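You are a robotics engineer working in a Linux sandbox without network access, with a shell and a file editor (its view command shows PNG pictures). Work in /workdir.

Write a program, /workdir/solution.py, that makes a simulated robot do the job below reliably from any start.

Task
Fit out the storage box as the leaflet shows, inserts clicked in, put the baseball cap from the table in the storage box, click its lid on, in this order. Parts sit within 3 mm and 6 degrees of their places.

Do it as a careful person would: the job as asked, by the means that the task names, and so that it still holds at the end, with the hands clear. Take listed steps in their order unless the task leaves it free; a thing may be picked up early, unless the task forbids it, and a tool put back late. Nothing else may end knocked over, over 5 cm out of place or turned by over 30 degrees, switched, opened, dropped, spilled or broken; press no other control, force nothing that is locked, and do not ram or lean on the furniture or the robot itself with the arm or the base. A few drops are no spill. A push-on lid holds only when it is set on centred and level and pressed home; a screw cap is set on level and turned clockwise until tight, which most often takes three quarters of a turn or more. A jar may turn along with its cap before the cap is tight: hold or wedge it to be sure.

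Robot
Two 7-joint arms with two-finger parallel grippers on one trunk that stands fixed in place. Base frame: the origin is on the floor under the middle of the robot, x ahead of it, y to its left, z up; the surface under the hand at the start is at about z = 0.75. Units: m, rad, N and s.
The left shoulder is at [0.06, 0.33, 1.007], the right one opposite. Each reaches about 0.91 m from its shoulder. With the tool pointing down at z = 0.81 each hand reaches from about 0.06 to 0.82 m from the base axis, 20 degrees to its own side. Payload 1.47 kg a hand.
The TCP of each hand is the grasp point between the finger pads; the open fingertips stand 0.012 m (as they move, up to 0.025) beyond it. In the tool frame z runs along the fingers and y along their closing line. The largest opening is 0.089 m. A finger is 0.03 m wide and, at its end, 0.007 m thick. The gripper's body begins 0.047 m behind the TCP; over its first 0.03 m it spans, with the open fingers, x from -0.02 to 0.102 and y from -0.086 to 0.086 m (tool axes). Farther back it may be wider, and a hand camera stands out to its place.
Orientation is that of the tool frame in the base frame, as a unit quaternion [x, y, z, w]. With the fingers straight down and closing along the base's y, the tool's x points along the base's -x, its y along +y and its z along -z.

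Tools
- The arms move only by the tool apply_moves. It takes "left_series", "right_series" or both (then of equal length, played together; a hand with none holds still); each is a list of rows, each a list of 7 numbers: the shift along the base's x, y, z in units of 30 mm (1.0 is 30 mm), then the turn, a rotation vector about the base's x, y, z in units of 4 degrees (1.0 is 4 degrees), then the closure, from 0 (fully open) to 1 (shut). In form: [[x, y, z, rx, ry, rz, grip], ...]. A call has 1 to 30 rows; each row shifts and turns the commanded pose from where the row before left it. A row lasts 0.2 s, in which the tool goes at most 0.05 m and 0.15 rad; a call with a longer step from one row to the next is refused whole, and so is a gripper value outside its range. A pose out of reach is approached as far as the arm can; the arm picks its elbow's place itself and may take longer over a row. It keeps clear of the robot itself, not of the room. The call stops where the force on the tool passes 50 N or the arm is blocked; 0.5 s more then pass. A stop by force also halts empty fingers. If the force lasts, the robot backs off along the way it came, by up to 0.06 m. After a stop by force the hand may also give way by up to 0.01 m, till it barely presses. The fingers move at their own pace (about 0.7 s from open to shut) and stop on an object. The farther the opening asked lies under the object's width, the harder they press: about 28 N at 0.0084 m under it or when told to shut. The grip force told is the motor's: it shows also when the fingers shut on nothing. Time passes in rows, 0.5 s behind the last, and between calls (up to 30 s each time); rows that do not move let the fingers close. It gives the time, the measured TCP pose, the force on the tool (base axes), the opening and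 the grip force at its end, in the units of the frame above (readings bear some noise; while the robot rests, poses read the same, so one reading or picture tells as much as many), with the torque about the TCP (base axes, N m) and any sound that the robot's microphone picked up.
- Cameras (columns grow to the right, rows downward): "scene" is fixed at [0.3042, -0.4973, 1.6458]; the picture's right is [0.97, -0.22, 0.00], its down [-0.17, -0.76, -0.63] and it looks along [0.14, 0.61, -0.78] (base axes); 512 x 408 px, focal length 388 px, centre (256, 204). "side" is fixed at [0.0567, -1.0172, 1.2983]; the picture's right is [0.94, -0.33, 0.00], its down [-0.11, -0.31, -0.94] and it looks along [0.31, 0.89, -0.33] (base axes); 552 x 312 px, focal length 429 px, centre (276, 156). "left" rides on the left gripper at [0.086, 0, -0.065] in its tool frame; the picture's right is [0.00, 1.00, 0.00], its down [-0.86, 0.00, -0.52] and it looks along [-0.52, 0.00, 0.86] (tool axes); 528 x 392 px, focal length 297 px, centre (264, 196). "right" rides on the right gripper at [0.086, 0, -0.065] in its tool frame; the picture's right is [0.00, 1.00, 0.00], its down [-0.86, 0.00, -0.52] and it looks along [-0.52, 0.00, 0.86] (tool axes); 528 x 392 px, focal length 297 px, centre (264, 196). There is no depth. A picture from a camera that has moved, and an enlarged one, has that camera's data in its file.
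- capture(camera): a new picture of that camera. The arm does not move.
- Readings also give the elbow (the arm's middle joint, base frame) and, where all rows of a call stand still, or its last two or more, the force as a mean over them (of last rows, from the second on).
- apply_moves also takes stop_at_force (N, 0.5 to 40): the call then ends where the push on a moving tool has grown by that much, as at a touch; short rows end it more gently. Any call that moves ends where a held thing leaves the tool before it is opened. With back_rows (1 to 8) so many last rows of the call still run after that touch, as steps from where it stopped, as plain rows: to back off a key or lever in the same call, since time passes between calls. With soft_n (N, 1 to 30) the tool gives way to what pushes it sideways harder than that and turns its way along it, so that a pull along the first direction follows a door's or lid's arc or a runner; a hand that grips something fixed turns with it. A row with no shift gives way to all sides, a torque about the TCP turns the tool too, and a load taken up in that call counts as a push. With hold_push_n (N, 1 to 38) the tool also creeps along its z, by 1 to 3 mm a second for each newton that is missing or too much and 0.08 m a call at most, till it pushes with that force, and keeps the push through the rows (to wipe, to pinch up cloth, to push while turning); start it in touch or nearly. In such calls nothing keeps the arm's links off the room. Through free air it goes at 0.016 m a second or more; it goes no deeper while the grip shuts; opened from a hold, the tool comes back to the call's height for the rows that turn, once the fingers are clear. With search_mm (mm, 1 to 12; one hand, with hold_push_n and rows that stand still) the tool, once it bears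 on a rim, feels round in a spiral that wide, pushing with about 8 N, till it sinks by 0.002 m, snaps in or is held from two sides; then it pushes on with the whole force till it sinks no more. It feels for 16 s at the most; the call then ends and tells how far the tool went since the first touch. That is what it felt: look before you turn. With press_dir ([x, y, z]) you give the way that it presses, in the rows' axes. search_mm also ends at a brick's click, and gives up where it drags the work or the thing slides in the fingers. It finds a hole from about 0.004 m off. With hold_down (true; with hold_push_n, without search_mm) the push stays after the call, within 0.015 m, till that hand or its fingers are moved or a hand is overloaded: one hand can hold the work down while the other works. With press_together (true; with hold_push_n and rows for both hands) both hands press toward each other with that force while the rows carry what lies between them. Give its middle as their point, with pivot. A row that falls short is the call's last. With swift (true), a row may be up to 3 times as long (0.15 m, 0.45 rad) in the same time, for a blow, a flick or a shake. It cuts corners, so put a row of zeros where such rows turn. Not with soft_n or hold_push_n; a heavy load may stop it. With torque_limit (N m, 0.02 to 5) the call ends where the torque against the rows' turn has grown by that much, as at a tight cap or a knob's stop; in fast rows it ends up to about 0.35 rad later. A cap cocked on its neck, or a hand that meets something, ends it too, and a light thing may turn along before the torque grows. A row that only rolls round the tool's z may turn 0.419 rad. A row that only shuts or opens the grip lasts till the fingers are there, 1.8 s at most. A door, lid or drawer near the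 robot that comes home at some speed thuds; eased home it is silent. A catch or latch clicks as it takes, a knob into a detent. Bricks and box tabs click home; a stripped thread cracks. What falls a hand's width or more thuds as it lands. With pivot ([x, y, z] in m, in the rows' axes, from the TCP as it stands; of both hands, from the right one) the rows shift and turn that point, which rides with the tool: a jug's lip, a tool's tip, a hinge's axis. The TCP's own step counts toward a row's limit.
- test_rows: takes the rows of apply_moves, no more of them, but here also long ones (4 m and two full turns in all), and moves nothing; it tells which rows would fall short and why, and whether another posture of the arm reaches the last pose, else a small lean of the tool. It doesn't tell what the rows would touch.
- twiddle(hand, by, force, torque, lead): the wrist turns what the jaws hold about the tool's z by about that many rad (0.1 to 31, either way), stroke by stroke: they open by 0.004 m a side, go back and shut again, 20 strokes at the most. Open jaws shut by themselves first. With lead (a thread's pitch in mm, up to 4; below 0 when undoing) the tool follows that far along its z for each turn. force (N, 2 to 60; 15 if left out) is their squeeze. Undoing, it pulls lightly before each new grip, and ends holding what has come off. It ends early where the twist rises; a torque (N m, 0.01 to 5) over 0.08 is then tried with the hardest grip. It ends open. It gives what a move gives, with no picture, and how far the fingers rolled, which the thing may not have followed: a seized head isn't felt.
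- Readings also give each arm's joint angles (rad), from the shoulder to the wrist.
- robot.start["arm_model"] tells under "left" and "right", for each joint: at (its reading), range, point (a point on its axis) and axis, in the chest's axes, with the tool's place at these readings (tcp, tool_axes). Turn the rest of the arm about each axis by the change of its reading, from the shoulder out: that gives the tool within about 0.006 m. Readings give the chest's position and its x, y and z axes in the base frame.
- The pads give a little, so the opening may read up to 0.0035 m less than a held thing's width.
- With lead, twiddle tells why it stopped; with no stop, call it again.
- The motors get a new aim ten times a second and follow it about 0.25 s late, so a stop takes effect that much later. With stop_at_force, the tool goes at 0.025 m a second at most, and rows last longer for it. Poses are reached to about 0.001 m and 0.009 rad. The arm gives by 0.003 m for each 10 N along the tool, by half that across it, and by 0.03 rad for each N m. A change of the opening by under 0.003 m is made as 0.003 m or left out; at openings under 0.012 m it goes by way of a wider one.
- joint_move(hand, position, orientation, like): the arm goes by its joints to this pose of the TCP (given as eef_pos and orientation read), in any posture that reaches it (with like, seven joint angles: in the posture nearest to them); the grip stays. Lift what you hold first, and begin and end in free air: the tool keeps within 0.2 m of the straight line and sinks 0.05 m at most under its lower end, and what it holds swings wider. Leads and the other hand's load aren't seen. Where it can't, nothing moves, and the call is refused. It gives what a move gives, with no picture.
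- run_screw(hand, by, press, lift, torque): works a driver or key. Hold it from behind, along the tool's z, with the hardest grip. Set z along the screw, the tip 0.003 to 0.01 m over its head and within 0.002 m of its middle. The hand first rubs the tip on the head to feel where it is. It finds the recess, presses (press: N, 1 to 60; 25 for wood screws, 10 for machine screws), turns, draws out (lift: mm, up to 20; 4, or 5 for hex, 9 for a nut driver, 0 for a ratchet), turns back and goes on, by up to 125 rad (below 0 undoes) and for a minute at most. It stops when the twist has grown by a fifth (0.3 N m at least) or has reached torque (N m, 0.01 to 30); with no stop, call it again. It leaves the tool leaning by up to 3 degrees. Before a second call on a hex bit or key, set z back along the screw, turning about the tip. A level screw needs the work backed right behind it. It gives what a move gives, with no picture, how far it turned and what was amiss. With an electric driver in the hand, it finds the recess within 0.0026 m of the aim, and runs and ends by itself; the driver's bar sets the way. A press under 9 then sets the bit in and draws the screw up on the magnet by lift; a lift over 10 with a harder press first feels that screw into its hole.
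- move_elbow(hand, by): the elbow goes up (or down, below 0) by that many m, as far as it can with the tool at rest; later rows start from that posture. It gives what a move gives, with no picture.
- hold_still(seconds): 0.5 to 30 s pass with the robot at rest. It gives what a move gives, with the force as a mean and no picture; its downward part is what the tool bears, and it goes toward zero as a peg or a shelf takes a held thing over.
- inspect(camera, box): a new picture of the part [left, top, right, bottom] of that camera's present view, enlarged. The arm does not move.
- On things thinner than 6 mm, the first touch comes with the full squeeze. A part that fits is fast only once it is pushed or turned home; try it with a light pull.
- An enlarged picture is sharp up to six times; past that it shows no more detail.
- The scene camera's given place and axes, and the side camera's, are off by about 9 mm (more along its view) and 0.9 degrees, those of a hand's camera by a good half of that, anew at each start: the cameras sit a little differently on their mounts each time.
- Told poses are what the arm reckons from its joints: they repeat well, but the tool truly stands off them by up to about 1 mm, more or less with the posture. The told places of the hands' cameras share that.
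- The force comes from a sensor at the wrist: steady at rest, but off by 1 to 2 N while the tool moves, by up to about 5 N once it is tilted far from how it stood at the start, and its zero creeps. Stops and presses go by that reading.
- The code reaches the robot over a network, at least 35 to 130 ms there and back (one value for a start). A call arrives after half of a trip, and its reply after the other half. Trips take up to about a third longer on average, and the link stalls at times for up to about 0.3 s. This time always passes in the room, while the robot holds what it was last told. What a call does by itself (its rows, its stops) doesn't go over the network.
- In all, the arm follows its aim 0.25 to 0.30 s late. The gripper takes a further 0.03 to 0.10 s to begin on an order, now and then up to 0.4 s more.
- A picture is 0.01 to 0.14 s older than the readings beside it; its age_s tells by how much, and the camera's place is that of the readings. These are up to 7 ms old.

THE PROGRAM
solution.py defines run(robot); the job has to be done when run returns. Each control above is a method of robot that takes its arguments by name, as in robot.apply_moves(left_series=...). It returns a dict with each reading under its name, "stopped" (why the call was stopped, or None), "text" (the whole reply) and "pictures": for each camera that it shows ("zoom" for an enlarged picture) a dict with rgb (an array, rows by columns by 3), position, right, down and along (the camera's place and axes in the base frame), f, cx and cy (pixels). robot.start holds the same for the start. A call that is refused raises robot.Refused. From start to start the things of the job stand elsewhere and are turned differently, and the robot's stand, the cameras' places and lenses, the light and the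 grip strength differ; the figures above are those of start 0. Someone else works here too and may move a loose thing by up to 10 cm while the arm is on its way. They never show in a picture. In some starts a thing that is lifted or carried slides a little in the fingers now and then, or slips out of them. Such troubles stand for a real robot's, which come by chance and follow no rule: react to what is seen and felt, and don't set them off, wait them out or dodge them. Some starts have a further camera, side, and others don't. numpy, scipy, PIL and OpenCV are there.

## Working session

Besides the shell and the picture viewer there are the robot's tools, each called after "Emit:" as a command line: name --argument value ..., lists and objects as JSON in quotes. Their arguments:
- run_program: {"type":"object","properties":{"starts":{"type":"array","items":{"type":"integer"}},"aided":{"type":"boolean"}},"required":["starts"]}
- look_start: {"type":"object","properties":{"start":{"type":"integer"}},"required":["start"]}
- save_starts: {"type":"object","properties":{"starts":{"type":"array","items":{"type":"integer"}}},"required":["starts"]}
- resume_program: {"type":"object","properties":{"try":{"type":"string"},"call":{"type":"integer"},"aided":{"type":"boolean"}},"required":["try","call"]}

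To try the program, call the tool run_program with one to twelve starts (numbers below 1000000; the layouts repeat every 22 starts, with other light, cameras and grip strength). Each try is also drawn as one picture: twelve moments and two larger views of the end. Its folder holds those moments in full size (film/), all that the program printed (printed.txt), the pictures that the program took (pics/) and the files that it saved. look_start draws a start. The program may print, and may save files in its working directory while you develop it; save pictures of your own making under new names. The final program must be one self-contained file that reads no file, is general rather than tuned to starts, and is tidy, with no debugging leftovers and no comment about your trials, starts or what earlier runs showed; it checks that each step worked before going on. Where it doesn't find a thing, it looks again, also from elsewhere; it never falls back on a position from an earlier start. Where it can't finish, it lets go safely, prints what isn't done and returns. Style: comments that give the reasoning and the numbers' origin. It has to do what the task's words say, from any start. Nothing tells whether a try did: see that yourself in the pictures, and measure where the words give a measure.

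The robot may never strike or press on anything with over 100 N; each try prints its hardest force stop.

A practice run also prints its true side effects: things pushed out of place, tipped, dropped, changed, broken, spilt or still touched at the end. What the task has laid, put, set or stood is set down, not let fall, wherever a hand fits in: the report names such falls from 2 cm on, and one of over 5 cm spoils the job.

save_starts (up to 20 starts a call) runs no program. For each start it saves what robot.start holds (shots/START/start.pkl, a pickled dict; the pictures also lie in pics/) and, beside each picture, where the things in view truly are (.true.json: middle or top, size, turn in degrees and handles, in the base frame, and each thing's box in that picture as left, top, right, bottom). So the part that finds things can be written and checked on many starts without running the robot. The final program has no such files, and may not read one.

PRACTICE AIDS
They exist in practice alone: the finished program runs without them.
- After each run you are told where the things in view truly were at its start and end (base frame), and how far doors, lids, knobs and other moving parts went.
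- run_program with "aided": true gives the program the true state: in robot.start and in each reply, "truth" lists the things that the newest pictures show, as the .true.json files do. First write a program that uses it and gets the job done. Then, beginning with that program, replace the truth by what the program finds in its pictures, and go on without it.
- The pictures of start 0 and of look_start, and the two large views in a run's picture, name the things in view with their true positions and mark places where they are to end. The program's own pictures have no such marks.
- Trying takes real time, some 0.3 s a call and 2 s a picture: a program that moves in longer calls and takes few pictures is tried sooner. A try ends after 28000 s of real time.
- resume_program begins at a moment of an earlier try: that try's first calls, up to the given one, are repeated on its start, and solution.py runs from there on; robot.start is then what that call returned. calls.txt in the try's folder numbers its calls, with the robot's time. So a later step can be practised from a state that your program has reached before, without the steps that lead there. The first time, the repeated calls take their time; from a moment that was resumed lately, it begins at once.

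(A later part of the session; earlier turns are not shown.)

```bash
cd /workdir; sed -n 1,330p src/e_job.py
```

```text
# ---------------------------------------------------------------- the job

# Points that the cameras are held over, from this height, when a thing is looked for. Together the views
# take in all of the table that the arms reach.
LOOKOUTS = [np.array([x, y, TABLE]) for x, y in ((0.42, -0.36), (0.45, -0.12), (0.35, -0.55), (0.70, -0.25), (0.50, 0.0),
                                                 (0.58, 0.30), (0.72, 0.05), (0.32, 0.15), (0.50, 0.62))]
LOOKOUT_HEIGHT = 0.42
PARKED = {"left": Pose(hand(30, 20), (0.42, 0.55, 1.02)), "right": Pose(hand(-40, 20), (0.36, -0.58, 1.02))}
INSERTS = [(Rest, REST_SEAT)] + [(Ring, peg) for peg in RING_PEGS] + [(Capsule, socket) for socket in SOCKETS]
PLAY = 0.004                  # of the support in the box, each way
TRIES = 7
FIRM = 46                     # N: push fits take up to 45, and the robot stops itself at 50


class Job:
    """What is known of the things on the table, and the steps of the job."""

    def __init__(self, robot):
        readings = dict(robot.start, stopped=None)
        self.robot = robot
        self.left, self.right = Arm(robot, "left", readings), Arm(robot, "right", readings)
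        self.arm = self.left                      # the one at work
        self.board = self.box = self.cap = self.support = None
        self.loose, self.seated = [], []          # parts seen lying about; (kind, seat) of those that are home
        self.fitted = False                       # whether the support is in the box
        self.nearest_lid = None                   # the least x at which the lid's near end is on the table
        self.mishap = None                        # where the hand was when something last went wrong
        self.let_go = None                        # how to get the hand safely off what it is working on

    # ----- looking

    def use(self, arm):
        """Get the other arm out of this one's way."""
        other = self.right if arm is self.left else self.left
        if apart(other.pose.t, PARKED[other.side].t) > 0.02:
            other.travel(PARKED[other.side], within=0.01)
        self.arm = arm
        return arm

    def arm_near(self, point):
        """Both arms see the middle of the table; there the one at work goes on."""
        return self.left if point[1] > 0.1 else self.right if point[1] < -0.25 else self.arm

    def look_at(self, point, distance, arm=None):
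        """A view of a point on the table, from as nearly straight above as the arm allows."""
        arm = self.use(arm or self.arm_near(point))
        point = np.array([*point[:2], TABLE])
        poses = (looking_at(point, distance, facing, slant)
                 for slant in (0, -15, 15, -30, 30, 45) for facing in (0, arm.azimuth(point)))
        pose = next((pose for pose in poses if arm.reaches(pose, 2.8)), PARKED[arm.side])
        arm.travel(pose.shifted(max(0, TRAVEL - 0.06 - pose.t[2]) * UP))
        return arm.look()

    def search(self, name, finder, near, distance, arm=None):
        """Find a thing, first where it should be and then from each lookout, and measure it from straight above."""
        lookouts = [(point, LOOKOUT_HEIGHT) for point in sorted(LOOKOUTS, key=lambda p: apart(p, near))]
        for point, height in [(near, distance), (near, LOOKOUT_HEIGHT + 0.03)] + lookouts:
            for _ in range(3):
                found = finder(self.look_at(point, height, arm))
                if found is None:
                    break
                if height == distance and apart(found.t, point) < 0.03:
                    return found
                point, height = found.t, distance
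        raise Trouble(f"the {name} is nowhere to be seen")

    def likeliest(self, point):
        """Where to look first for a thing last seen at this point: under the hand, if it has just been lost."""
        mishap, self.mishap = self.mishap, None
        return point if mishap is None else mishap

    def on_table(self, points):
        """Which points are neither on the leaflet, whose drawings look like the parts, nor beyond the table's near edge."""
        x, y = np.moveaxis(points[..., :2], -1, 0)
        behind_box = (x > self.box.t[0] + 0.19) & (y > self.box.t[1] - 0.17) if self.box else (x > self.board.t[0] + 0.38)
        return (x > 0.15) & (y < 0.8) & ~behind_box

    def at_seat(self, kind, seat):
        # Round parts go in with the hand along the box; the rest's flat sides make it face across.
        return self.support * Pose.level(*seat, PLATE + kind.middle, 0 if kind is Rest else 90)

    def note_parts(self, view):
        """Enter the loose parts that a view shows, and give them. Those that are gone from it are struck out."""
        seen = [part for kind in (Rest, Ring, Capsule) for part in find_parts(kind, view) if self.on_table(part.t)
                and not any(kind is part.kind and apart(part.t, self.at_seat(kind, seat).t) < 0.012 for kind, seat in self.seated)]
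        for new, old in product(seen, self.loose):
            if old.sure and new.kind is old.kind and apart(old.t, new.t) < 0.025:
                new.follow(old)
        self.loose = seen + [old for old in self.loose if old.shows_in(view) or not view.shows(old.corners).all()
                             if all(new.kind is not old.kind or apart(old.t, new.t) > 0.02 for new in seen)]
        return seen

    def note_support(self, pose):
        self.support = Pose.level(*pose.t, pose.yaw)
        if self.fitted:
            # The box's own lines are too faint to better the 4 mm that the support can be off its middle.
            self.box = Pose.level(*pose.t[:2], TABLE, wrap(pose.yaw + 90, 180) - 90)

    def track_support(self, view):
        """Follow the support's small shifts; tells whether it was seen about where it was."""
        pose, share, count = fit_pose([view], self.support, support_contours, [0.003, 0.003, 0.001, 0.2, 0.2, 1], (8, 4, 2, 2))
        if share < 0.55 or count < 40:
            return False
        self.note_support(pose)
        return True

    def locate_support(self, near):
        pose = self.search("crown support", find_support, near, 0.36, self.left)
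        self.note_support(pose)
        return Part(Support, pose)

    def locate_box(self):
        if self.fitted:
            self.locate_support(self.support.t)
        else:
            self.box = self.search("box", lambda view: find_clear(view, BOX_LINES, TABLE), self.box.t, 0.38, self.left)

    def locate_cap(self, near):
        self.cap = self.search("cap", lambda view: find_cap(view, self.on_table), near, 0.36, self.left)

    def seek(self, kind):
        """A loose part of this kind, freshly measured."""
        if kind is Support:
            return self.locate_support(self.likeliest(self.support.t))
        known = [part for part in self.loose if part.kind is kind]
        near = self.likeliest(max(known, key=lambda part: (part.sure, part.t[1])).t if known else self.board.t)

        def finder(view):
            seen = [part for part in self.note_parts(view) if part.kind is kind]
            return min(seen, key=lambda part: apart(part.t, near), default=None)

        return self.search(kind.name, finder, near, 0.25)

    def survey(self):
        """Calibrate both hand cameras and find everything but the lid."""
        views = []
        for arm, points in ((self.right, LOOKOUTS[:4]), (self.left, LOOKOUTS[4:])):
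            self.use(arm)
            shots = []
            for point in points:
                arm.travel(looking_at(point, LOOKOUT_HEIGHT, 0))
                shots.append((arm.picture(), arm.pose.t))
                if len(shots) > 1 and calibrate(arm.eye, [picture for picture, _ in shots]):
                    break
            else:
                raise Trouble(f"the {arm.side} camera doesn't show its fingers clearly")
            balance(arm.eye, shots[-1][0])
            views += [View(picture, arm.eye, tcp) for picture, tcp in shots]
        self.board = find_board(views) or self.search("board", lambda view: find_board([view]), LOOKOUTS[1], LOOKOUT_HEIGHT)
        # The closer looks begin from what these views show, or else from beside the board.
        beside = Pose(None, self.board.t + [0.2, 0.3, 0])
        self.support = next(filter(None, map(find_support, views[::-1])), self.board)
        self.box = find_clear(views[-1], BOX_LINES, TABLE) or beside
        self.locate_box()
        for view in views:
            self.note_parts(view)
        self.locate_cap(next(filter(None, (find_cap(view, self.on_table) for view in views[::-1])), beside).t)

    def ground(self):
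        seated = [Part(kind, self.at_seat(kind, seat)) for kind, seat in self.seated]
        return chart_ground(self.board, self.box, self.cap, self.loose + seated, self.support if self.fitted else None)

    # ----- taking, carrying and setting down

    def reach_down(self, arm, target, ground, within=0.003):
        """Come down to a pose: briskly while there is room all round, feeling the way where there isn't."""
        tight = ground.depth(target(hand_points(round(arm.gap, 3))), 0.010) + 0.010
        arm.travel(target.shifted(max(0, tight) * UP), within)
        if tight > 0:
            arm.move(target, 0.005, within, guard=8)

    def pick(self, arm, part, grip, ground):
        """Take a part and lift it clear. Gives its pose in the tool's frame."""
        self.use(arm).open_to(grip.opening)
        self.reach_down(arm, (ground.stance(part) * grip.tool).shifted(0.05 * UP), ground)
        view = arm.look()
        seen = Part.fitted(part.kind, view, [part.pose], [0.005] * 3 + [5] * 3, (10, 5, 2, 2))
        if seen.share < 0.6 or apart(seen.t, part.t) > 0.012:
            # A part that leans on something may fit badly and still be there.
            if seen.share > 0.6 or not part.shows_in(view):
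                raise Trouble(f"the {part.kind.name} is no longer where it was")
            seen = part
        tool = ground.stance(seen) * grip.tool
        arm.move(tool.shifted(0.035 * UP), 0.01, 0.0015)
        arm.move(tool, 0.004, 0.001, guard=8)
        arm.open_to(grip.width - SQUEEZE)
        if not arm.gripping:
            raise Trouble(f"the fingers missed the {part.kind.name}")
        self.let_go = lambda: self.set_down(arm, part.kind, grip.held, tool, grip.opening, ground)
        arm.shift(0.03 * UP, 0.006)
        if part.kind is Support:
            arm.shift(way_out(arm, seen.corners, self.cap, self.box))
        return grip.held

    def carry(self, arm, kind, held, target, ground):
        """Carry a part to above a pose: low over the table if the arm can keep to that line, else by the joints."""
        points = np.r_[hand_points(kind.width), held(kind.corners), held(0.5 * kind.corners)]
        path = ground.over(arm.line_to(target, 0.03), points)
        if arm.can_follow(path):
            arm.follow(path)
        else:
            arm.travel(Pose(target.R, (*target.t[:2], max(TRAVEL, path[-1].t[2]))))
        arm.move(path[-1], 0.012, 0.002)

    def set_down(self, arm, kind, held, tool, opening, ground):
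        """Carry a part to where it stands with the tool about at this pose, lower it till it does, and let go."""
        self.carry(arm, kind, held, tool.shifted(0.03 * UP), ground)
        arm.move(tool.shifted(0.012 * UP), 0.005, 0.0015, guard=6)
        arm.touch(0.024)
        self.release(arm, opening)

    def release(self, arm, opening):
        self.let_go = None
        arm.open_to(opening)
        arm.shift(0.045 * UP, 0.006)

    def set_aside(self, part, ground):
        """Put a part down in the open, turned if need be, a step nearer to how the left hand has to take it."""
        arms = [self.left, self.right]
        for useful, arm in product((True, False), sorted(arms, key=lambda arm: arm is not self.arm)):
            for grip in islice(free_grips(arm, part, ground, useful), 4):
                spot = free_spot(arm, arms, part, grip, ground, self.board.t[0] - 0.06)
                if spot:
                    self.set_down(arm, part.kind, self.pick(arm, part, grip, ground), spot[0], grip.opening, ground)
                    if part.kind is Support:
                        self.support = spot[1].pose
                    else:
                        self.loose.append(spot[1])
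                    self.mishap = spot[1].t
                    arm.open_to(OPEN_GAP)
                    return True
        return False

    def fetch(self, kind):
        """Get a part of this kind into the left hand, held as it has to go in. Gives its pose in the tool's frame."""
        for _ in range(5):
            part = self.seek(kind)
            self.loose = [other for other in self.loose if other is not part]
            ground = self.ground()
            grip = next((grip for grip in free_grips(self.left, part, ground, True) if grip.seats), None)
            if grip:
                return self.pick(self.left, part, grip, ground)
            if not self.set_aside(part, ground):
                # What is in the way may have been moved since it was seen.
                self.loose += [part] * (kind is not Support)
                self.locate_box()
                self.locate_cap(self.cap.t)
                raise Trouble(f"neither hand can get at the {kind.name}")
        raise Trouble(f"the {kind.name} won't lie so that it can be taken")

    def in_hand(self, view, kind, held):
        """Where a part really sits in the left hand; as it was believed to, if the view doesn't tell."""
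        tool = self.left.pose
        guesses = [tool * held.nudged(np.multiply(kind.slide, [k, k, 0, 0, 0, 0])) for k in (0, -1.5, 1.5)]
        part = Part.fitted(kind, view, guesses, kind.slide, (10, 5, 2, 2), kind.held_contours)
        return tool.inverse() * part.pose if part.share > 0.5 else held

    def fingertips_on(self, point, R, gap):
        """Set the fingertips' lowest edge down on a point. Gives how far above it they met something, or None."""
        left = self.left
        left.rise(min(left.pose.t[2] + 0.02, point[2] + 0.045))
        left.open_to(gap)
        tool = Pose(R, point - R @ [-0.012 if R[2, 0] > 0.1 else 0, 0, tip_depth(gap)])
        left.travel(tool.shifted(0.03 * UP))
        left.move(tool.shifted(0.014 * UP), 0.005, 0.0008, guard=6)
        return left.pose.t[2] - tool.t[2] if left.touch(0.022) else None

    # ----- the inserts

    def place_support(self):
        left = self.left
        if self.mishap is not None:
            self.locate_box()
        held = self.fetch(Support)
        goal = self.box.shifted(BOX_FLOOR * UP)
        self.carry(left, Support, held, (goal * held.inverse()).shifted(0.115 * UP), self.ground())
        tool = goal * self.in_hand(left.look(), Support, held).inverse()
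        left.move(tool.shifted(0.115 * UP), within=0.001)
        left.move(tool.shifted(0.016 * UP), 0.005, 0.001, guard=4)
        if not left.touch(0.030):
            raise Trouble("the support meets no floor")
        # Opened any wider, the gripper's linkage would meet the box's wall.
        self.release(left, 0.011)
        left.rise()
        left.open_to(OPEN_GAP)
        support = self.locate_support(goal.t)
        if apart(support.t, goal.t) > 0.015 or support.pose.tilt > 3 or abs(wrap(support.pose.yaw - goal.yaw)) > 5:
            raise Trouble("the support doesn't lie flat on the box's floor")
        self.fitted = True
        self.note_support(support.pose)
        # The cap may have lain on the support and been drawn along.
        self.locate_cap(self.cap.t)

    def insert(self, kind, seat):
        left = self.left
        held = self.fetch(kind)

        def aim(height):
            return (self.at_seat(kind, seat) * held.inverse()).shifted(height * UP)

        self.carry(left, kind, held, aim(0.11), self.ground())
        view = left.look()
        held = self.in_hand(view, kind, held)
        if not self.track_support(view):
            raise Trouble("the support is no longer where it was")
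        left.snapped = False
        # Pegs and sockets take a part from 2 mm off. One that has slid unseen is off the way the hand faces.
        for shift in (0, 0.003, -0.003):
            left.move(aim(0.025), 0.012, 0.0015)
            view = left.look()
            held = self.in_hand(view, kind, held)
            self.track_support(view)
            left.move(aim(0.018).shifted(shift * self.at_seat(kind, seat).R[:, 0]), 0.004, 0.0006)
            if left.touch(0.026) and left.pose.t[2] < aim(0.006).t[2]:
                break
        else:
            raise Trouble(f"the {kind.name} doesn't go into its seat")
        # A firm push would slide it in the grip, so that is left to the fingertips.
        left.press(6)
        home = Pose.level(*(left.pose * held).t[:2], self.at_seat(kind, seat).t[2])
        self.release(left, kind.width + 0.005)
        rise = self.fingertips_on(home((0, 0, kind.middle)), hand(facing_of(left.pose.R), 15), max(0, kind.width - 0.026))
        if rise is None or abs(rise) > 0.005:
            raise Trouble(f"the {kind.name} is not felt in its seat")
        if not left.snapped:
            left.press(10 if kind is Rest else FIRM)       # the rest only sits on its pegs
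        left.shift(0.03 * UP)
        if kind is not Rest and not left.snapped:
```

```bash
cd /workdir; sed -n 331,590p src/e_job.py
```

```text
            self.loose.append(Part(kind, home * OVER, sure=kind is Capsule))
            raise Trouble(f"the {kind.name} doesn't click in this way up")
        self.seated.append((kind, seat))
        left.rise()
        left.open_to(OPEN_GAP)

    def check_inserts(self):
        """Look that all are still home, and fit again any that has been knocked out."""
        self.locate_box()
        view = self.left.look()
        for kind, seat in INSERTS:
            part = Part.fitted(kind, view, [self.at_seat(kind, seat)], [0.002] * 3 + [1] * 3, (3, 2, 2))
            print("check", kind.name, part.share, part.t - self.at_seat(kind, seat).t, part.shows_in(view))
            if (kind, seat) in self.seated and part.share < 0.4 and not part.shows_in(view):
                self.seated.remove((kind, seat))
        for kind, seat in INSERTS:
            if (kind, seat) not in self.seated:
                self.insert(kind, seat)

    def centre_support(self):
        """The support can slide PLAY each way from the box's middle, more than the 3 mm allowed, and the clear
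        walls can't be seen well enough to centre it. So it is held by a ring and pushed till the box slides
        along with it, and then drawn back by its play; first across the box, then along it."""
        left = self.left
        ring = Part(Ring, self.at_seat(Ring, RING_PEGS[0]))
        grip = Grip(ring, self.box.yaw + 90, 25, 0.003, 0.006, spare=0.010)
        tool = grip.tool.shifted(ring.t - Ring.middle * UP)
        left.open_to(grip.opening)
        self.reach_down(left, tool, self.ground(), 0.001)
        left.open_to(grip.width - SQUEEZE)
        if not left.gripping:
            raise Trouble("the fingers missed the ring")
        for way in self.box.R.T[:2]:
            start = left.pose
            for distance in (2 * PLAY + 0.002, PLAY + 0.002):
                left.move(start.shifted(distance * way), 0.002, 0.0006)
        self.release(left, grip.opening)
        left.rise()
        left.open_to(OPEN_GAP)
        self.locate_box()

    # ----- the cap

    def put_cap(self):
        left = self.left
        self.locate_cap(self.likeliest(self.cap.t))
        facing = wrap(self.cap.yaw, 180)
        if apart(self.cap.pinch, self.box.t) < 0.12:          # the hand fits into the box only lengthwise
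            facing = self.box.yaw + 90

        def pinching(R):
            return Pose(R, (self.cap.pinch - R @ [0, 0, tip_depth(0)]) * [1, 1, 0] + (TABLE + 0.024) * UP)

        R = next((R for R in (hand(facing, lean) for lean in (25, 35, 45, 10)) if left.reaches(pinching(R))), None)
        if R is None:
            raise Trouble("the cap is out of reach")
        left.open_to(0.06)
        self.reach_down(left, pinching(R).shifted(0.08 * UP), self.ground())
        again = find_cap(left.look(), self.on_table)
        if again is None or apart(again.pinch, self.cap.pinch) > 0.05:
            raise Trouble("the cap is no longer where it was")
        self.cap.pinch = again.pinch
        tool = pinching(R)
        left.move(Pose(R, (*tool.t[:2], left.pose.t[2])), 0.005, guard=8)
        left.touch(left.pose.t[2] - tool.t[2] + 0.01)
        left.open_to(0)
        print("cap pinch", left.pose.t, left.gap, left.read("grasp_force"))
        if not left.gripping:
            raise Trouble("the fingers caught no cloth")

        def put_back():
            left.move(Pose(R, (*tool.t[:2], left.pose.t[2])), 0.012)
            left.move(tool.shifted(0.035 * UP), 0.012)
            self.release(left, 0.04)

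        self.let_go = put_back
        # Pinched at the flower it hangs 155 mm. Its back lands first, and is left lying as the hand draws
        # the brim's way; that spreads it along the box.
        left.shift((TABLE + 0.29 - left.pose.t[2]) * UP, 0.012)
        back = 1 if abs(wrap(self.cap.yaw - facing)) < 90 else -1
        for y, z in ((0.04, 0.29), (0.04, 0.18), (0.008, 0.13), (-0.017, 0.10), (-0.017, 0.075)):
            left.move(Pose(hand(self.box.yaw + 90, 25), self.box((0, back * y, z))), 0.012)
        self.release(left, 0.04)
        left.rise()
        left.open_to(OPEN_GAP)
        view = self.look_at(self.box.t, 0.43, left)
        self.track_support(view)
        cap = find_cap(view, self.on_table, TABLE + BOX_RIM)
        if cap:
            print("cap in box", np.abs(self.box.inverse()(cap.outline)[:, :2]).max(axis=0))
        if cap is None or (np.abs(self.box.inverse()(cap.outline)[:, :2]) > [0.109, 0.176]).any():
            raise Trouble("the cap is not all inside the box")

    # ----- the lid

    def drag_lid(self, point, by, gap=0.06):
        """Drag the lid with the fingertips on this point of its top. Spread, they keep it from turning."""
        left = self.left
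        if self.fingertips_on(point, hand(left.azimuth(point), 15), gap) is None:
            raise Trouble("the lid is not felt where it should be")
        left.shift(-0.002 * UP)
        left.shift(by, 0.005, settle=1)
        left.shift(0.03 * UP)

    def bring_lid_to_edge(self):
        """Slide the lid till the corner to be pinched stands out. Gives its pose and the grip on it."""
        left = self.left
        near = self.box.t + [-0.05, 0.3, 0]
        for _ in range(6):
            lid = self.search("lid", lambda view: find_clear(view, LID_LINES, TABLE), near, 0.36, left)
            edge = find_table_edge(left.look(), lid)
            if edge is None:
                raise Trouble("the table's edge is not seen beside the lid")
            # The table is known to be under the board, and under the lid where that lay at first.
            self.nearest_lid = self.nearest_lid or min(lid.t[0], self.board.t[0] - 0.1 + LID_SIZE[1])
            place, grip = plan_lid(left, lid, self.box, edge, self.nearest_lid)
            print("lid", lid.t, lid.yaw, edge, place.t - lid.t, 90 - bearing(grip.R[:, 2]))
            if abs(wrap(place.yaw - lid.yaw)) > 1:
                # Drawn at one end by a single point, it turns about the other.
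                end = max(([0, y, LID_TOP] for y in (-0.11, 0.11)), key=lambda end: apart(lid(end), place(end)))
                self.drag_lid(lid(end), place(end) - lid(end), 0)
            elif apart(place.t, lid.t) > 0.004:
                # The fingertips stay on the side that has the table under it.
                by = place.t - lid.t
                self.drag_lid(lid.t + [0, -0.03, LID_TOP], by + 0.002 * unit(by))
            else:
                return lid, grip
            left.open_to(OPEN_GAP)
            near = place.t
        raise Trouble("the lid won't slide out over the table's edge")

    def lay_lid(self):
        left = self.left
        lid, grip = self.bring_lid_to_edge()
        tool = lid * grip
        back = -(LID_PINCH + 0.015) * tool.R[:, 2]
        left.open_to(0.045)
        left.rise()
        left.repose(tool.shifted(back + 0.21 * UP), SIDEWAYS)

        def put_back():
            if left.gripping:
                left.rise(LID_CARRY)
                left.move(Pose(tool.R, (*tool.t[:2], LID_CARRY)), 0.015)
                left.move(tool, 0.008)
            self.leave_lid()

        self.let_go = put_back
        left.move(tool.shifted(back + 0.03 * UP), 0.012)
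        left.move(tool.shifted(back), 0.005, 0.001, guard=8)
        # The fingers close to less than the lid's thickness once the skirt is behind the pad.
        for deeper in (0, 0.006):
            left.open_to(0.045)
            left.move(tool.shifted(deeper * tool.R[:, 2]), 0.005, 0.0015, guard=6)
            left.open_to(0)
            print("lid pinch", left.gap)
            if 0.005 < left.gap < LID_TOP - 0.0012:
                break
        else:
            left.open_to(0.045)
            raise Trouble("the fingers have no deep hold on the lid")
        left.shift(0.03 * UP, 0.005)
        left.shift([0, -0.03, LID_CARRY - left.pose.t[2]], 0.01)
        laid = self.box * LID_LAID * grip
        left.move(Pose(laid.R, (*laid.t[:2], LID_CARRY)), 0.015, 0.001)
        print("lid carried", left.gap)
        left.move(laid.shifted(0.07 * UP), 0.01)
        left.shift(laid.t - left.pose.t, 0.005, stop_at_force=6)
        left.open_to(0.055)
        left.move(laid.shifted(-0.006 * UP), 0.004, guard=6)
        self.leave_lid()
        # Slid 6 mm farther than it needs, its near skirt meets the box and squares it.
        self.drag_lid((self.box * LID_LAID)((0, 0, LID_TOP + 0.003)), (LID_OUT + 0.006) * self.box.R[:, 1])

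    def leave_lid(self):
        """Draw the open, level fingers off the lid, and turn the hand down again."""
        left, self.let_go = self.left, None
        left.open_to(max(0.045, left.gap))
        left.shift(-(LID_PINCH + 0.015) * left.pose.R[:, 2], 0.006)
        left.rise(TRAVEL + 0.07)
        left.travel(looking_at(self.box.t, 0.43, 0))
        left.open_to(OPEN_GAP)
        left.look()

    def lid_rise(self, x, y):
        """How far the lid's top is above where it should be, felt over this point of the box."""
        point = self.box((x, y, LID_SEAT + LID_TOP + 0.004))
        rise = self.fingertips_on(point, hand(self.left.azimuth(self.box.t)), 0)
        if rise is None:
            raise Trouble("the lid is not felt on the box")
        print("lid rise", x, y, rise + 0.004)
        return rise + 0.004

    def close_lid(self):
        left = self.left
        self.lay_lid()
        left.snapped = False
        for _ in range(5):
            # Where the skirt rides on the rim, the lid is 7 mm too high on that side, half of that in the middle.
            if self.lid_rise(0, 0) < 0.003:
                left.press(FIRM)
            left.shift(0.02 * UP)
            if left.snapped:
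                left.rise(TRAVEL + 0.1)
                return
            slopes = np.array([self.lid_rise(x, y) - self.lid_rise(-x, -y) for x, y in ((0.06, 0), (0, 0.11))])
            way = np.sign(slopes) * (np.abs(slopes) > 0.0015)
            self.drag_lid(self.box((0, 0, LID_SEAT + LID_TOP + 0.004)), self.box.R[:, :2] @ (0.007 * way if way.any() else [0, 0.007]))
        raise Trouble("the lid doesn't click")

    # ----- going through them

    def recover(self):
        """Set down what is held, and get the hand up and open."""
        arm, self.mishap = self.arm, self.arm.pose.t
        let_go, self.let_go = self.let_go, None
        if let_go and (arm.gripping or abs(arm.pose.R[2, 2]) < 0.1):
            let_go()
            self.mishap = arm.pose.t
        arm.open_to(arm.gap + 0.006)
        arm.rise()
        arm.open_to(OPEN_GAP)

    def attempt(self, name, step):
        for _ in range(TRIES):
            try:
                step()
                return True
            except (Trouble, self.robot.Refused) as trouble:
                print(f"{name}: {trouble}")
            for _ in range(2):
                try:
                    self.recover()
                    break
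                except (Trouble, self.robot.Refused) as trouble:
                    print(f"{name}, letting go: {trouble}")
        return False

    def steps(self):
        return [("looking over the table", self.survey),
                ("laying in the crown support", self.place_support),
                *((f"fitting a {kind.name}", partial(self.insert, kind, seat)) for kind, seat in INSERTS),
                ("checking the inserts", self.check_inserts),
                ("centring the crown support", self.centre_support),
                ("putting in the cap", self.put_cap),
                ("clicking the lid on", self.close_lid)]


def run(robot):
    job = Job(robot)
    steps = job.steps()
    for k, (name, step) in enumerate(steps):
        if not job.attempt(name, step):
            print("Not done: " + "; ".join(name for name, _ in steps[k:]))
            return
    print("The box is fitted out, the cap is in it and the lid is clicked on.")
```

```bash
cd /workdir; cat src/b_find.py; sed -n 334,373p src/a_base.py
```

```text
# ---------------------------------------------------------------- the things (sizes as measured in pictures)

BOARD = 0.008                 # thickness of the wooden board that the parts are laid out on
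BOARD_OUTLINE = rounded_rectangle(0.240, 0.100, 0.001, BOARD)

# The crown support, from the middle of its underside; its y points to the end with the ribs.
PLATE = 0.002
SUPPORT_SIZE = (0.0879, 0.154, 0.0365)              # half width, half length, corner radius
SOCKETS = [(0, -0.036), (0, 0.050)]
SOCKET_TOP = 0.0114
RING_PEGS = [(0, 0.008), (0, 0.092)]
REST_SEAT = (0, -0.098)                             # midway between its two pegs
RIB_X, RIB_SPAN, RIB_TOP = 0.045, (-0.008, 0.110), 0.042
SUPPORT_OUTLINE = rounded_rectangle(*SUPPORT_SIZE, PLATE)
SOCKET_MOUTHS = [np.concatenate(v) for v in zip(*(circle(0.01046, SOCKET_TOP, c, 24) for c in SOCKETS))]

# The box and the lid are clear. What shows of them are thin lines, where the plastic bends.
BOX_FLOOR, BOX_RIM = 0.003, 0.100
BOX_LINES = [(rounded_rectangle(0.0766, 0.1427, 0.0217, 0.0012), "bright"),
             (rounded_rectangle(0.1072, 0.1744, 0.0456, 0.0965), "bright")]
LID_SIZE, LID_TOP = (0.1165, 0.1835, 0.055), 0.015
LID_LINES = [(rounded_rectangle(0.0804, 0.1481, 0.0206, 0.0121), "bright"),
             (rounded_rectangle(0.1150, 0.1802, 0.0536, 0.0054), "dark")]

# Colours, as ranges of the log ratios red/green and blue/green less the table's.
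BLUE = ((-0.9, -0.14), (0.07, 0.7))
CEDAR = ((0.36, 0.8), (-0.58, -0.15))
ORANGE = ((0.42, 1.1), (-1.6, -0.62))
WOOD = ((0.0, 0.25), (-0.55, -0.2))
LILAC = ((-0.08, 0.08), (-0.06, 0.1))
PALE = ((-0.12, 0.06), (-0.2, -0.03))
GREEN = ((-0.17, -0.01), (-0.28, -0.06))
PURPLE = ((0.08, 0.45), (0.08, 0.55))


def find_board(views):
    """The board's pose, or None. Its place matters because parts lie both on it and right beside it."""
    def contours(view, _):
        return [Contour(*BOARD_OUTLINE, (view.rgb[..., 1] - view.rgb[..., 2]) / (view.grey + 10), "fall", 0.02)]

    guesses = []
    for view in views:
        chart = Map(view, TABLE + BOARD, 0.005)
        score = chart.of(view.colour_mask(*WOOD)) - chart.of(view.colour_mask(*LILAC))
        guesses += chart.best_places([(score, BOARD_OUTLINE[0])], range(0, 180, 3), 1, filled=True)
    fits = [fit_pose(views, Pose.level(*guess.t[:2], TABLE, guess.yaw), contours, [0.02, 0.02, 0, 0, 0, 4], (14, 6, 3, 2))
            for guess in guesses]
    pose, _, count = max(fits, key=lambda fit: fit[2], default=(None, 0, 0))
    return pose if count > 50 else None


class Cap:
    """The cap as it lies: its outline, a place on its crown to pinch, and the direction from brim to back."""

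    def __init__(self, outline, pinch, yaw):
        self.outline, self.pinch, self.yaw = outline, pinch, yaw
        self.t = (outline.min(axis=0) + outline.max(axis=0)) / 2


def find_cap(view, allowed, z=TABLE + 0.02):
    """The cap, or None. allowed(points) tells where it may lie: the leaflet and the floor are as pale as it is."""
    chart = Map(view, z, 0.002)
    points = chart.point(*np.indices(chart.free.shape)[::-1])
    green, purple = (chart.of(view.colour_mask(*colour)) * allowed(points) for colour in (GREEN, PURPLE))
    cloth = chart.disc_mean(green + purple, 0.008) > 0.55
    # The flower on the crown's front, 28 mm across, is near the cap's centre of weight.
    flowers = chart.peaks(chart.disc_mean(purple, 0.012) * (chart.disc_mean(green, 0.035, 0.02) > 0.5), 0.25, 0.03, 1)
    if flowers:
        cloth &= np.linalg.norm(points - flowers[0], axis=2) < 0.165
    count, labels, stats, _ = cv2.connectedComponentsWithStats(cloth.astype(np.uint8))
    areas = stats[:, cv2.CC_STAT_AREA] * chart.cell ** 2
    label = chart.value(labels, flowers[0]) if flowers else np.argmax(areas * (np.arange(count) > 0))
    # Spread out it covers 0.033 m^2; the brim rest, which is near in colour, a tenth of that.
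    if label == 0 or not 0.011 < areas[label] < 0.05:
        return None
    cloth = points[labels == label]
    middle = cloth.mean(axis=0)
    longest = np.linalg.eigh(np.cov(cloth[:, :2].T))[1][:, 1]
    # The brim's end is blunt and the back tapers, so the cloth is skewed towards the back.
    yaw = bearing(longest * np.sign((((cloth - middle)[:, :2] @ longest) ** 3).sum()))
    outline = cloth[cv2.convexHull(cloth[:, :2].astype(np.float32), returnPoints=False)[:, 0]]
    return Cap(outline, flowers[0] if flowers else middle, yaw)


def support_contours(view, pose, sockets=True):
    points, normals = SUPPORT_OUTLINE
    # Where the plate's edge faces the camera, its lower rim is the outline.
    facing = ((pose.inverse()(view.camera.t) - points) * normals).sum(axis=1) > 0
    blueness = (view.rgb[..., 2] - view.rgb[..., 0]) / (view.rgb.sum(axis=2) + 30)
    contours = [Contour(points - np.outer(facing, PLATE * UP), normals, blueness, "fall", 0.012)]
    if sockets:
        contours.append(Contour(*SOCKET_MOUTHS, view.grey, "rise", 1.5))
    return contours


def find_support(view):
    """The support's pose, or None. Part of it may be hidden, by the cap or a finger."""
    chart = Map(view, TABLE + BOARD, 0.004)
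    blue = chart.of(view.colour_mask(*BLUE))
    if blue.sum() * chart.cell ** 2 < 0.015:                  # under a third of the plate
        return None
    bare = chart.free * (1 - blue)
    guesses = chart.best_places([(np.float32(blue - 0.3 * bare), SUPPORT_OUTLINE[0])], range(0, 180, 3), 1, filled=True)
    if not guesses:
        return None
    pose, share, count = fit_pose([view], guesses[0], lambda v, p: support_contours(v, p, False),
                                  [0.02, 0.02, 0.004, 1, 1, 5], (12, 6, 3, 2))
    # The outline is the same both ways round; the sockets' and ribs' edges tell the ends apart.
    log = np.log(cv2.GaussianBlur(view.grey, (0, 0), 0.8) + 10)
    steep = cv2.blur(np.hypot(cv2.Sobel(log, -1, 1, 0), cv2.Sobel(log, -1, 0, 1)), (3, 3))
    steep *= cv2.erode(view.colour_mask((-0.9, -0.05), (0, 0.7)), np.ones((5, 5), np.uint8))
    ribs = [[x, y, z] for x in (-RIB_X, RIB_X) for y in np.linspace(*RIB_SPAN, 12)[1:-1] for z in (PLATE, 0.035)]
    marks = np.r_[SOCKET_MOUTHS[0], ribs]
    pose = max(pose, pose * Pose.level(0, 0, 0, 180), key=lambda p: view.sample(steep, view.project(p(marks))).sum())
    return pose if share > 0.4 and count > 40 else None


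def line_contours(lines):
    def contours(view, _):
        return [Contour(*line, np.log(view.grey + 10), kind, 0.008) for line, kind in lines]
    return contours


def find_clear(view, lines, z, yaws=range(0, 180, 2)):
    """The pose of the box or the lid, lying level with its underside at z, by its lines; or None."""
    log = np.log(view.grey + 10)
    fine, coarse = cv2.GaussianBlur(log, (0, 0), 0.9), cv2.GaussianBlur(log, (0, 0), 2.5)
    # The lines have some 3 % of contrast. Brighter ones count no more, and the edges of solid things not at all.
    step = np.hypot(cv2.Sobel(coarse, -1, 1, 0), cv2.Sobel(coarse, -1, 0, 1)) / 8 > 0.02
    ridges = np.clip(fine - coarse, -0.012, 0.012) * view.free * (1 - cv2.dilate(step.astype(np.uint8), np.ones((5, 5))))
    layers = []
    for (points, _), kind in lines:
        chart = Map(view, z + points[0, 2], 0.002)
        layers.append((chart.of(ridges if kind == "bright" else -ridges), points))
    fits = [fit_pose([view], Pose.level(*guess.t[:2], z, guess.yaw), line_contours(lines),
                     [0.004, 0.004, 0.002, 0, 0, 1.5], (3, 2, 2)) for guess in chart.best_places(layers, yaws, 8)]
    # Grain alone makes a third of the points agree, the other clear thing or one of two lines up to a half.
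    fits = [fit for fit in fits if fit[1] > 0.62 and fit[2] > 140]
    if not fits:
        return None
    pose = max(fits, key=lambda fit: fit[1])[0]
    # Both are the same either way round: their y is taken as the end that points away from the robot.
    return Pose.level(*pose.t[:2], z, wrap(pose.yaw + 90, 180) - 90)


def lathe(profile, count=36):
    """The corners of a round solid from its (radius, height) pairs."""
    return np.concatenate([circle(r, z, count=count)[0] for r, z in profile])


OVER = Pose(turn([1, 0, 0], 180))


class Part:
    """An insert: its kind, its pose and how well that fitted. Each kind's frame has z along its holes or
    its axis, and its origin `middle` above the underside. Capsules and rings look the same both ways up;
    `sure` tells that z is known to point to the end that has to be on top."""

    def __init__(self, kind, pose, share=0.0, sure=False):
        self.kind, self.pose, self.share, self.sure = kind, pose, share, sure

    @classmethod
    def fitted(cls, kind, view, guesses, leeway, reaches, contours=None):
        fits = [fit_pose([view], guess, contours or kind.contours, leeway, reaches) for guess in guesses]
        pose, share, _ = max(fits, key=lambda fit: fit[1])
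        return cls(kind, pose, share)

    @property
    def t(self):
        return self.pose.t

    @property
    def corners(self):
        return self.pose(self.kind.corners)

    @property
    def lying(self):
        return self.kind is Capsule and 45 < self.pose.tilt < 135

    @property
    def upside_down(self):
        return self.sure and self.pose.tilt > 135

    def follow(self, earlier):
        """Take over which end is which from an earlier sight of the same part."""
        agreement = self.pose.R[:, 2] @ earlier.pose.R[:, 2]
        self.sure = earlier.sure and abs(agreement) > 0.5
        if agreement < -0.5:
            self.pose = self.pose * OVER

    def shows_in(self, view):
        """Whether the view has the part's colour over most of where the part should be."""
        pixels = view.project(self.pose(0.7 * self.kind.corners))
        return view.sample(view.colour_mask(*self.kind.colour), pixels).sum() > 0.5 * view.sample(view.free, pixels).sum()


# Each kind tells its width between the jaws, its outlines, and how it can slide when held: the pads fix all
# but the two shifts and the turn in their own plane.

class Support:
    name, width, middle, colour = "crown support", 0.004, 0.0, BLUE
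    corners = SUPPORT_OUTLINE[0] * [1, 1, 0]
    slide = (0.001, 0.005, 0.004, 5, 0.7, 0.7)
    contours = held_contours = staticmethod(support_contours)


class Ring:
    name, width, middle, colour = "cedar ring", 0.037, 0.008, CEDAR
    corners = lathe([(0.0189, -0.008), (0.0189, 0.008)])
    slide = (0.003, 0.001, 0.003, 0.5, 4, 0)
    hole, rim = circle(0.0055, 0.008, count=20), circle(0.0189, 0.008, count=40)

    @classmethod
    def contours(cls, view, pose):
        return [silhouette(view, pose, cls.corners, view.warmth, 1.5), Contour(*cls.hole, view.grey, "rise", 2)]

    @classmethod
    def held_contours(cls, view, pose):
        # The top lies in the gripper's shadow, darker than its side and than anything behind it.
        return cls.contours(view, pose) + [Contour(*cls.rim, np.log(view.grey + 10), "rise", 0.02)]

    @staticmethod
    def guesses(view, z):
        chart = Map(view, z + 0.012, 0.0015)
        cedar = chart.of(view.colour_mask(*CEDAR))
        # The band between hole and edge is cedar all round, which no capsule's fringe or brush handle is.
        score = chart.disc_mean(cedar, 0.016, 0.007) - 0.7 * chart.disc_mean(cedar, 0.030, 0.023)
        return [[Pose.level(*p[:2], z + 0.008)] for p in chart.peaks(score, 0.55, 0.028)]


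class Capsule:
    name, width, middle, colour = "drying capsule", 0.020, 0.015, ORANGE
    corners = lathe([(0.0084, -0.015), (0.00995, -0.013), (0.00995, 0.013), (0.0084, 0.015)], 24)
    # The fingers hide its sides, so depth and tilt can't be told apart. What counts is where its foot is.
    slide = (0.004, 0.0005, 0, 0, 0, 0)

    @classmethod
    def contours(cls, view, pose):
        return [silhouette(view, pose, cls.corners, view.warmth, 2.5)]

    @classmethod
    def held_contours(cls, view, pose):
        whole = silhouette(view, pose, cls.corners, view.warmth, 1.5, 96)
        foot = whole.points[:, 2] < -0.012
        return [Contour(whole.points[foot], whole.normals[foot], view.warmth, "fall", 1.5, whole.tangents[foot])]

    @staticmethod
    def guesses(view, z):
        chart = Map(view, z + 0.012, 0.001)
        orange = chart.of(view.colour_mask(*ORANGE))
        score = chart.disc_mean(orange, 0.013) - 1.5 * chart.disc_mean(orange, 0.032, 0.024)
        found = []
        for peak in chart.peaks(score, 0.3, 0.022):
            points = chart.point(*np.nonzero(orange > 0.5)[::-1])[:, :2]
            points = points[np.linalg.norm(points - peak[:2], axis=1) < 0.021]
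            middle = points.mean(axis=0)
            longest = np.linalg.eigh(np.cov(points.T))[1][:, 1]
            lying = [Pose(axes_from(heading(bearing(longest) + a), UP), (*middle, z + 0.010)) for a in (0, -40, 40)]
            found.append(lying + [Pose.level(*middle, z + 0.015)])
        return found


class Rest:
    name, width, middle, colour = "brim rest", 0.032, 0.010, PALE
    slide = (0.003, 0.001, 0.003, 0.5, 4, 0.5)
    corners = np.array([[s * x, y, z] for s in (-1, 1) for y in (-0.016, 0.016)
                        for x, z in ((0.055, -0.010), (0.055, -0.003), (0.046, 0.003), (0.038, 0.007), (0.029, 0.010))])
    holes = [np.concatenate(v) for v in zip(*(circle(0.0045, 0.010, (x, 0), 16) for x in (-0.022, 0.022)))]

    @classmethod
    def contours(cls, view, pose):
        return [Contour(*cls.holes, view.grey, "rise", 3)]

    held_contours = contours

    @staticmethod
    def guesses(view, z):
        chart = Map(view, z + 0.020, 0.001)
        log = chart.of(np.log(view.grey + 10))
        pale = chart.of(view.colour_mask(*PALE))
        # Two dark holes 44 mm apart, each with the pale grey top all round it.
        depth = chart.disc_mean(log, 0.011, 0.007) - chart.disc_mean(log, 0.003)
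        holes = chart.peaks(depth * (chart.disc_mean(pale, 0.011, 0.007) > 0.7), 0.25, 0.012, 30)
        pairs = [(a, b) for k, a in enumerate(holes) for b in holes[:k] if abs(np.linalg.norm(a - b) - 0.044) < 0.005]
        even = np.sqrt(np.maximum(chart.disc_mean(log ** 2, 0.011) - chart.disc_mean(log, 0.011) ** 2, 0))
        return [[Pose.level(*(a + b)[:2] / 2, z + 0.010, bearing(a - b))] for a, b in pairs
                if chart.value(even, (a + b) / 2) < 0.08]


def find_parts(kind, view, z=TABLE + BOARD / 2):
    """All parts of a kind that the view shows lying on a surface at about that height."""
    parts = [Part.fitted(kind, view, guesses, [0.004, 0.004, 0.004, 6, 6, 6], (4, 2, 2)) for guesses in kind.guesses(view, z)]
    # Two holes are little to go by, so nearly all of their rims has to agree.
    return [part for part in parts if part.share > (0.75 if kind is Rest else 0.5)]


def find_table_edge(view, lid):
    """The y of the table's left edge, which runs along x; None where the view doesn't show it.
    It is the first long step beyond the lid's right side to something darker and less blue: the floor."""
    chart = Map(view, TABLE, 0.002)
    points = chart.point(*np.indices(chart.free.shape)[::-1])[2:-2]
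    use = chart.free[:-4] & chart.free[4:] & (np.abs(points[..., 0] - lid.t[0] - 0.05) < 0.18)
    darker, greyer = (np.array([np.median(fall[ok]) if ok.sum() > 40 else 0 for fall, ok in zip(m[:-4] - m[4:], use)])
                      for m in (chart.of(np.log(view.grey + 10)), chart.of(view.blue)))
    ys = points[:, 0, 1]
    steps = np.nonzero((darker > 0.07) & (greyer > 0.02) & (ys > lid.t[1] - LID_SIZE[0]))[0]
    return ys[steps[steps < steps[0] + 4]].mean() if len(steps) else None
def fit_pose(views, guess, contours, leeway, reaches):
    """Move a guessed pose till the model's contours lie on the pictures' edges.
    contours(view, pose) gives the model; leeway tells how far the guess may be off along and about
    its own axes (m, degrees; 0 holds that one); reaches are the search widths in pixels, coarse to fine.
    Gives the pose, the share of visible points that agree within a pixel, and their number."""
    leeway = np.array(leeway, float) * np.repeat([1, np.pi / 180], 3)
    loose = leeway > 0
    spread = np.zeros(loose.sum())

    def posed(x):
        step = np.zeros(6)
        step[loose] = x * leeway[loose]
        return guess.nudged(step)

    def misses(x):
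        pose = posed(x)
        return np.concatenate([((view.project(pose(points)) - found) * normals).sum(axis=1)
                               for view, points, found, normals, _ in matches])

    for reach in reaches:
        pose = posed(spread)
        matches = [(view, *contour.match(view, pose, reach)) for view in views for contour in contours(view, pose)]
        # Reweighted Gauss-Newton steps: stray edges count less and less, and the guess holds what is not seen.
        scale = max(0.4, reach / 4)
        for _ in range(6):
            miss = misses(spread)
            slope = np.stack([(misses(spread + 1e-3 * e) - miss) / 1e-3 for e in np.eye(len(spread))], axis=1)
            weighted = slope.T / (1 + (miss / scale) ** 2) / scale ** 2
            spread -= np.linalg.solve(weighted @ slope + np.eye(len(spread)), weighted @ miss + spread)
    agreeing = int((np.abs(misses(spread)) < 1).sum())
    return posed(spread), agreeing / max(1, sum(match[-1] for match in matches)), agreeing


# Straight stretches of an open finger's outline as the hand camera sees it: both ends (mm, tool frame)
# and the number of points taken on each. They were measured against a camera of known place.
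FINGER_OUTLINE = [((15.62, 51.39, 6), (15.62, 51.40, -4), 12), ((14.66, 47, 10.99), (14.66, 49.5, 10.99), 5),
                  ((10, 44.53, 11.21), (-11, 44.53, 11.21), 18), ((-14.48, 44.26, 7), (-14.48, 44.29, -22), 24),
                  ((7.54, 58.38, -4), (7.54, 58.40, -24), 18)]
```

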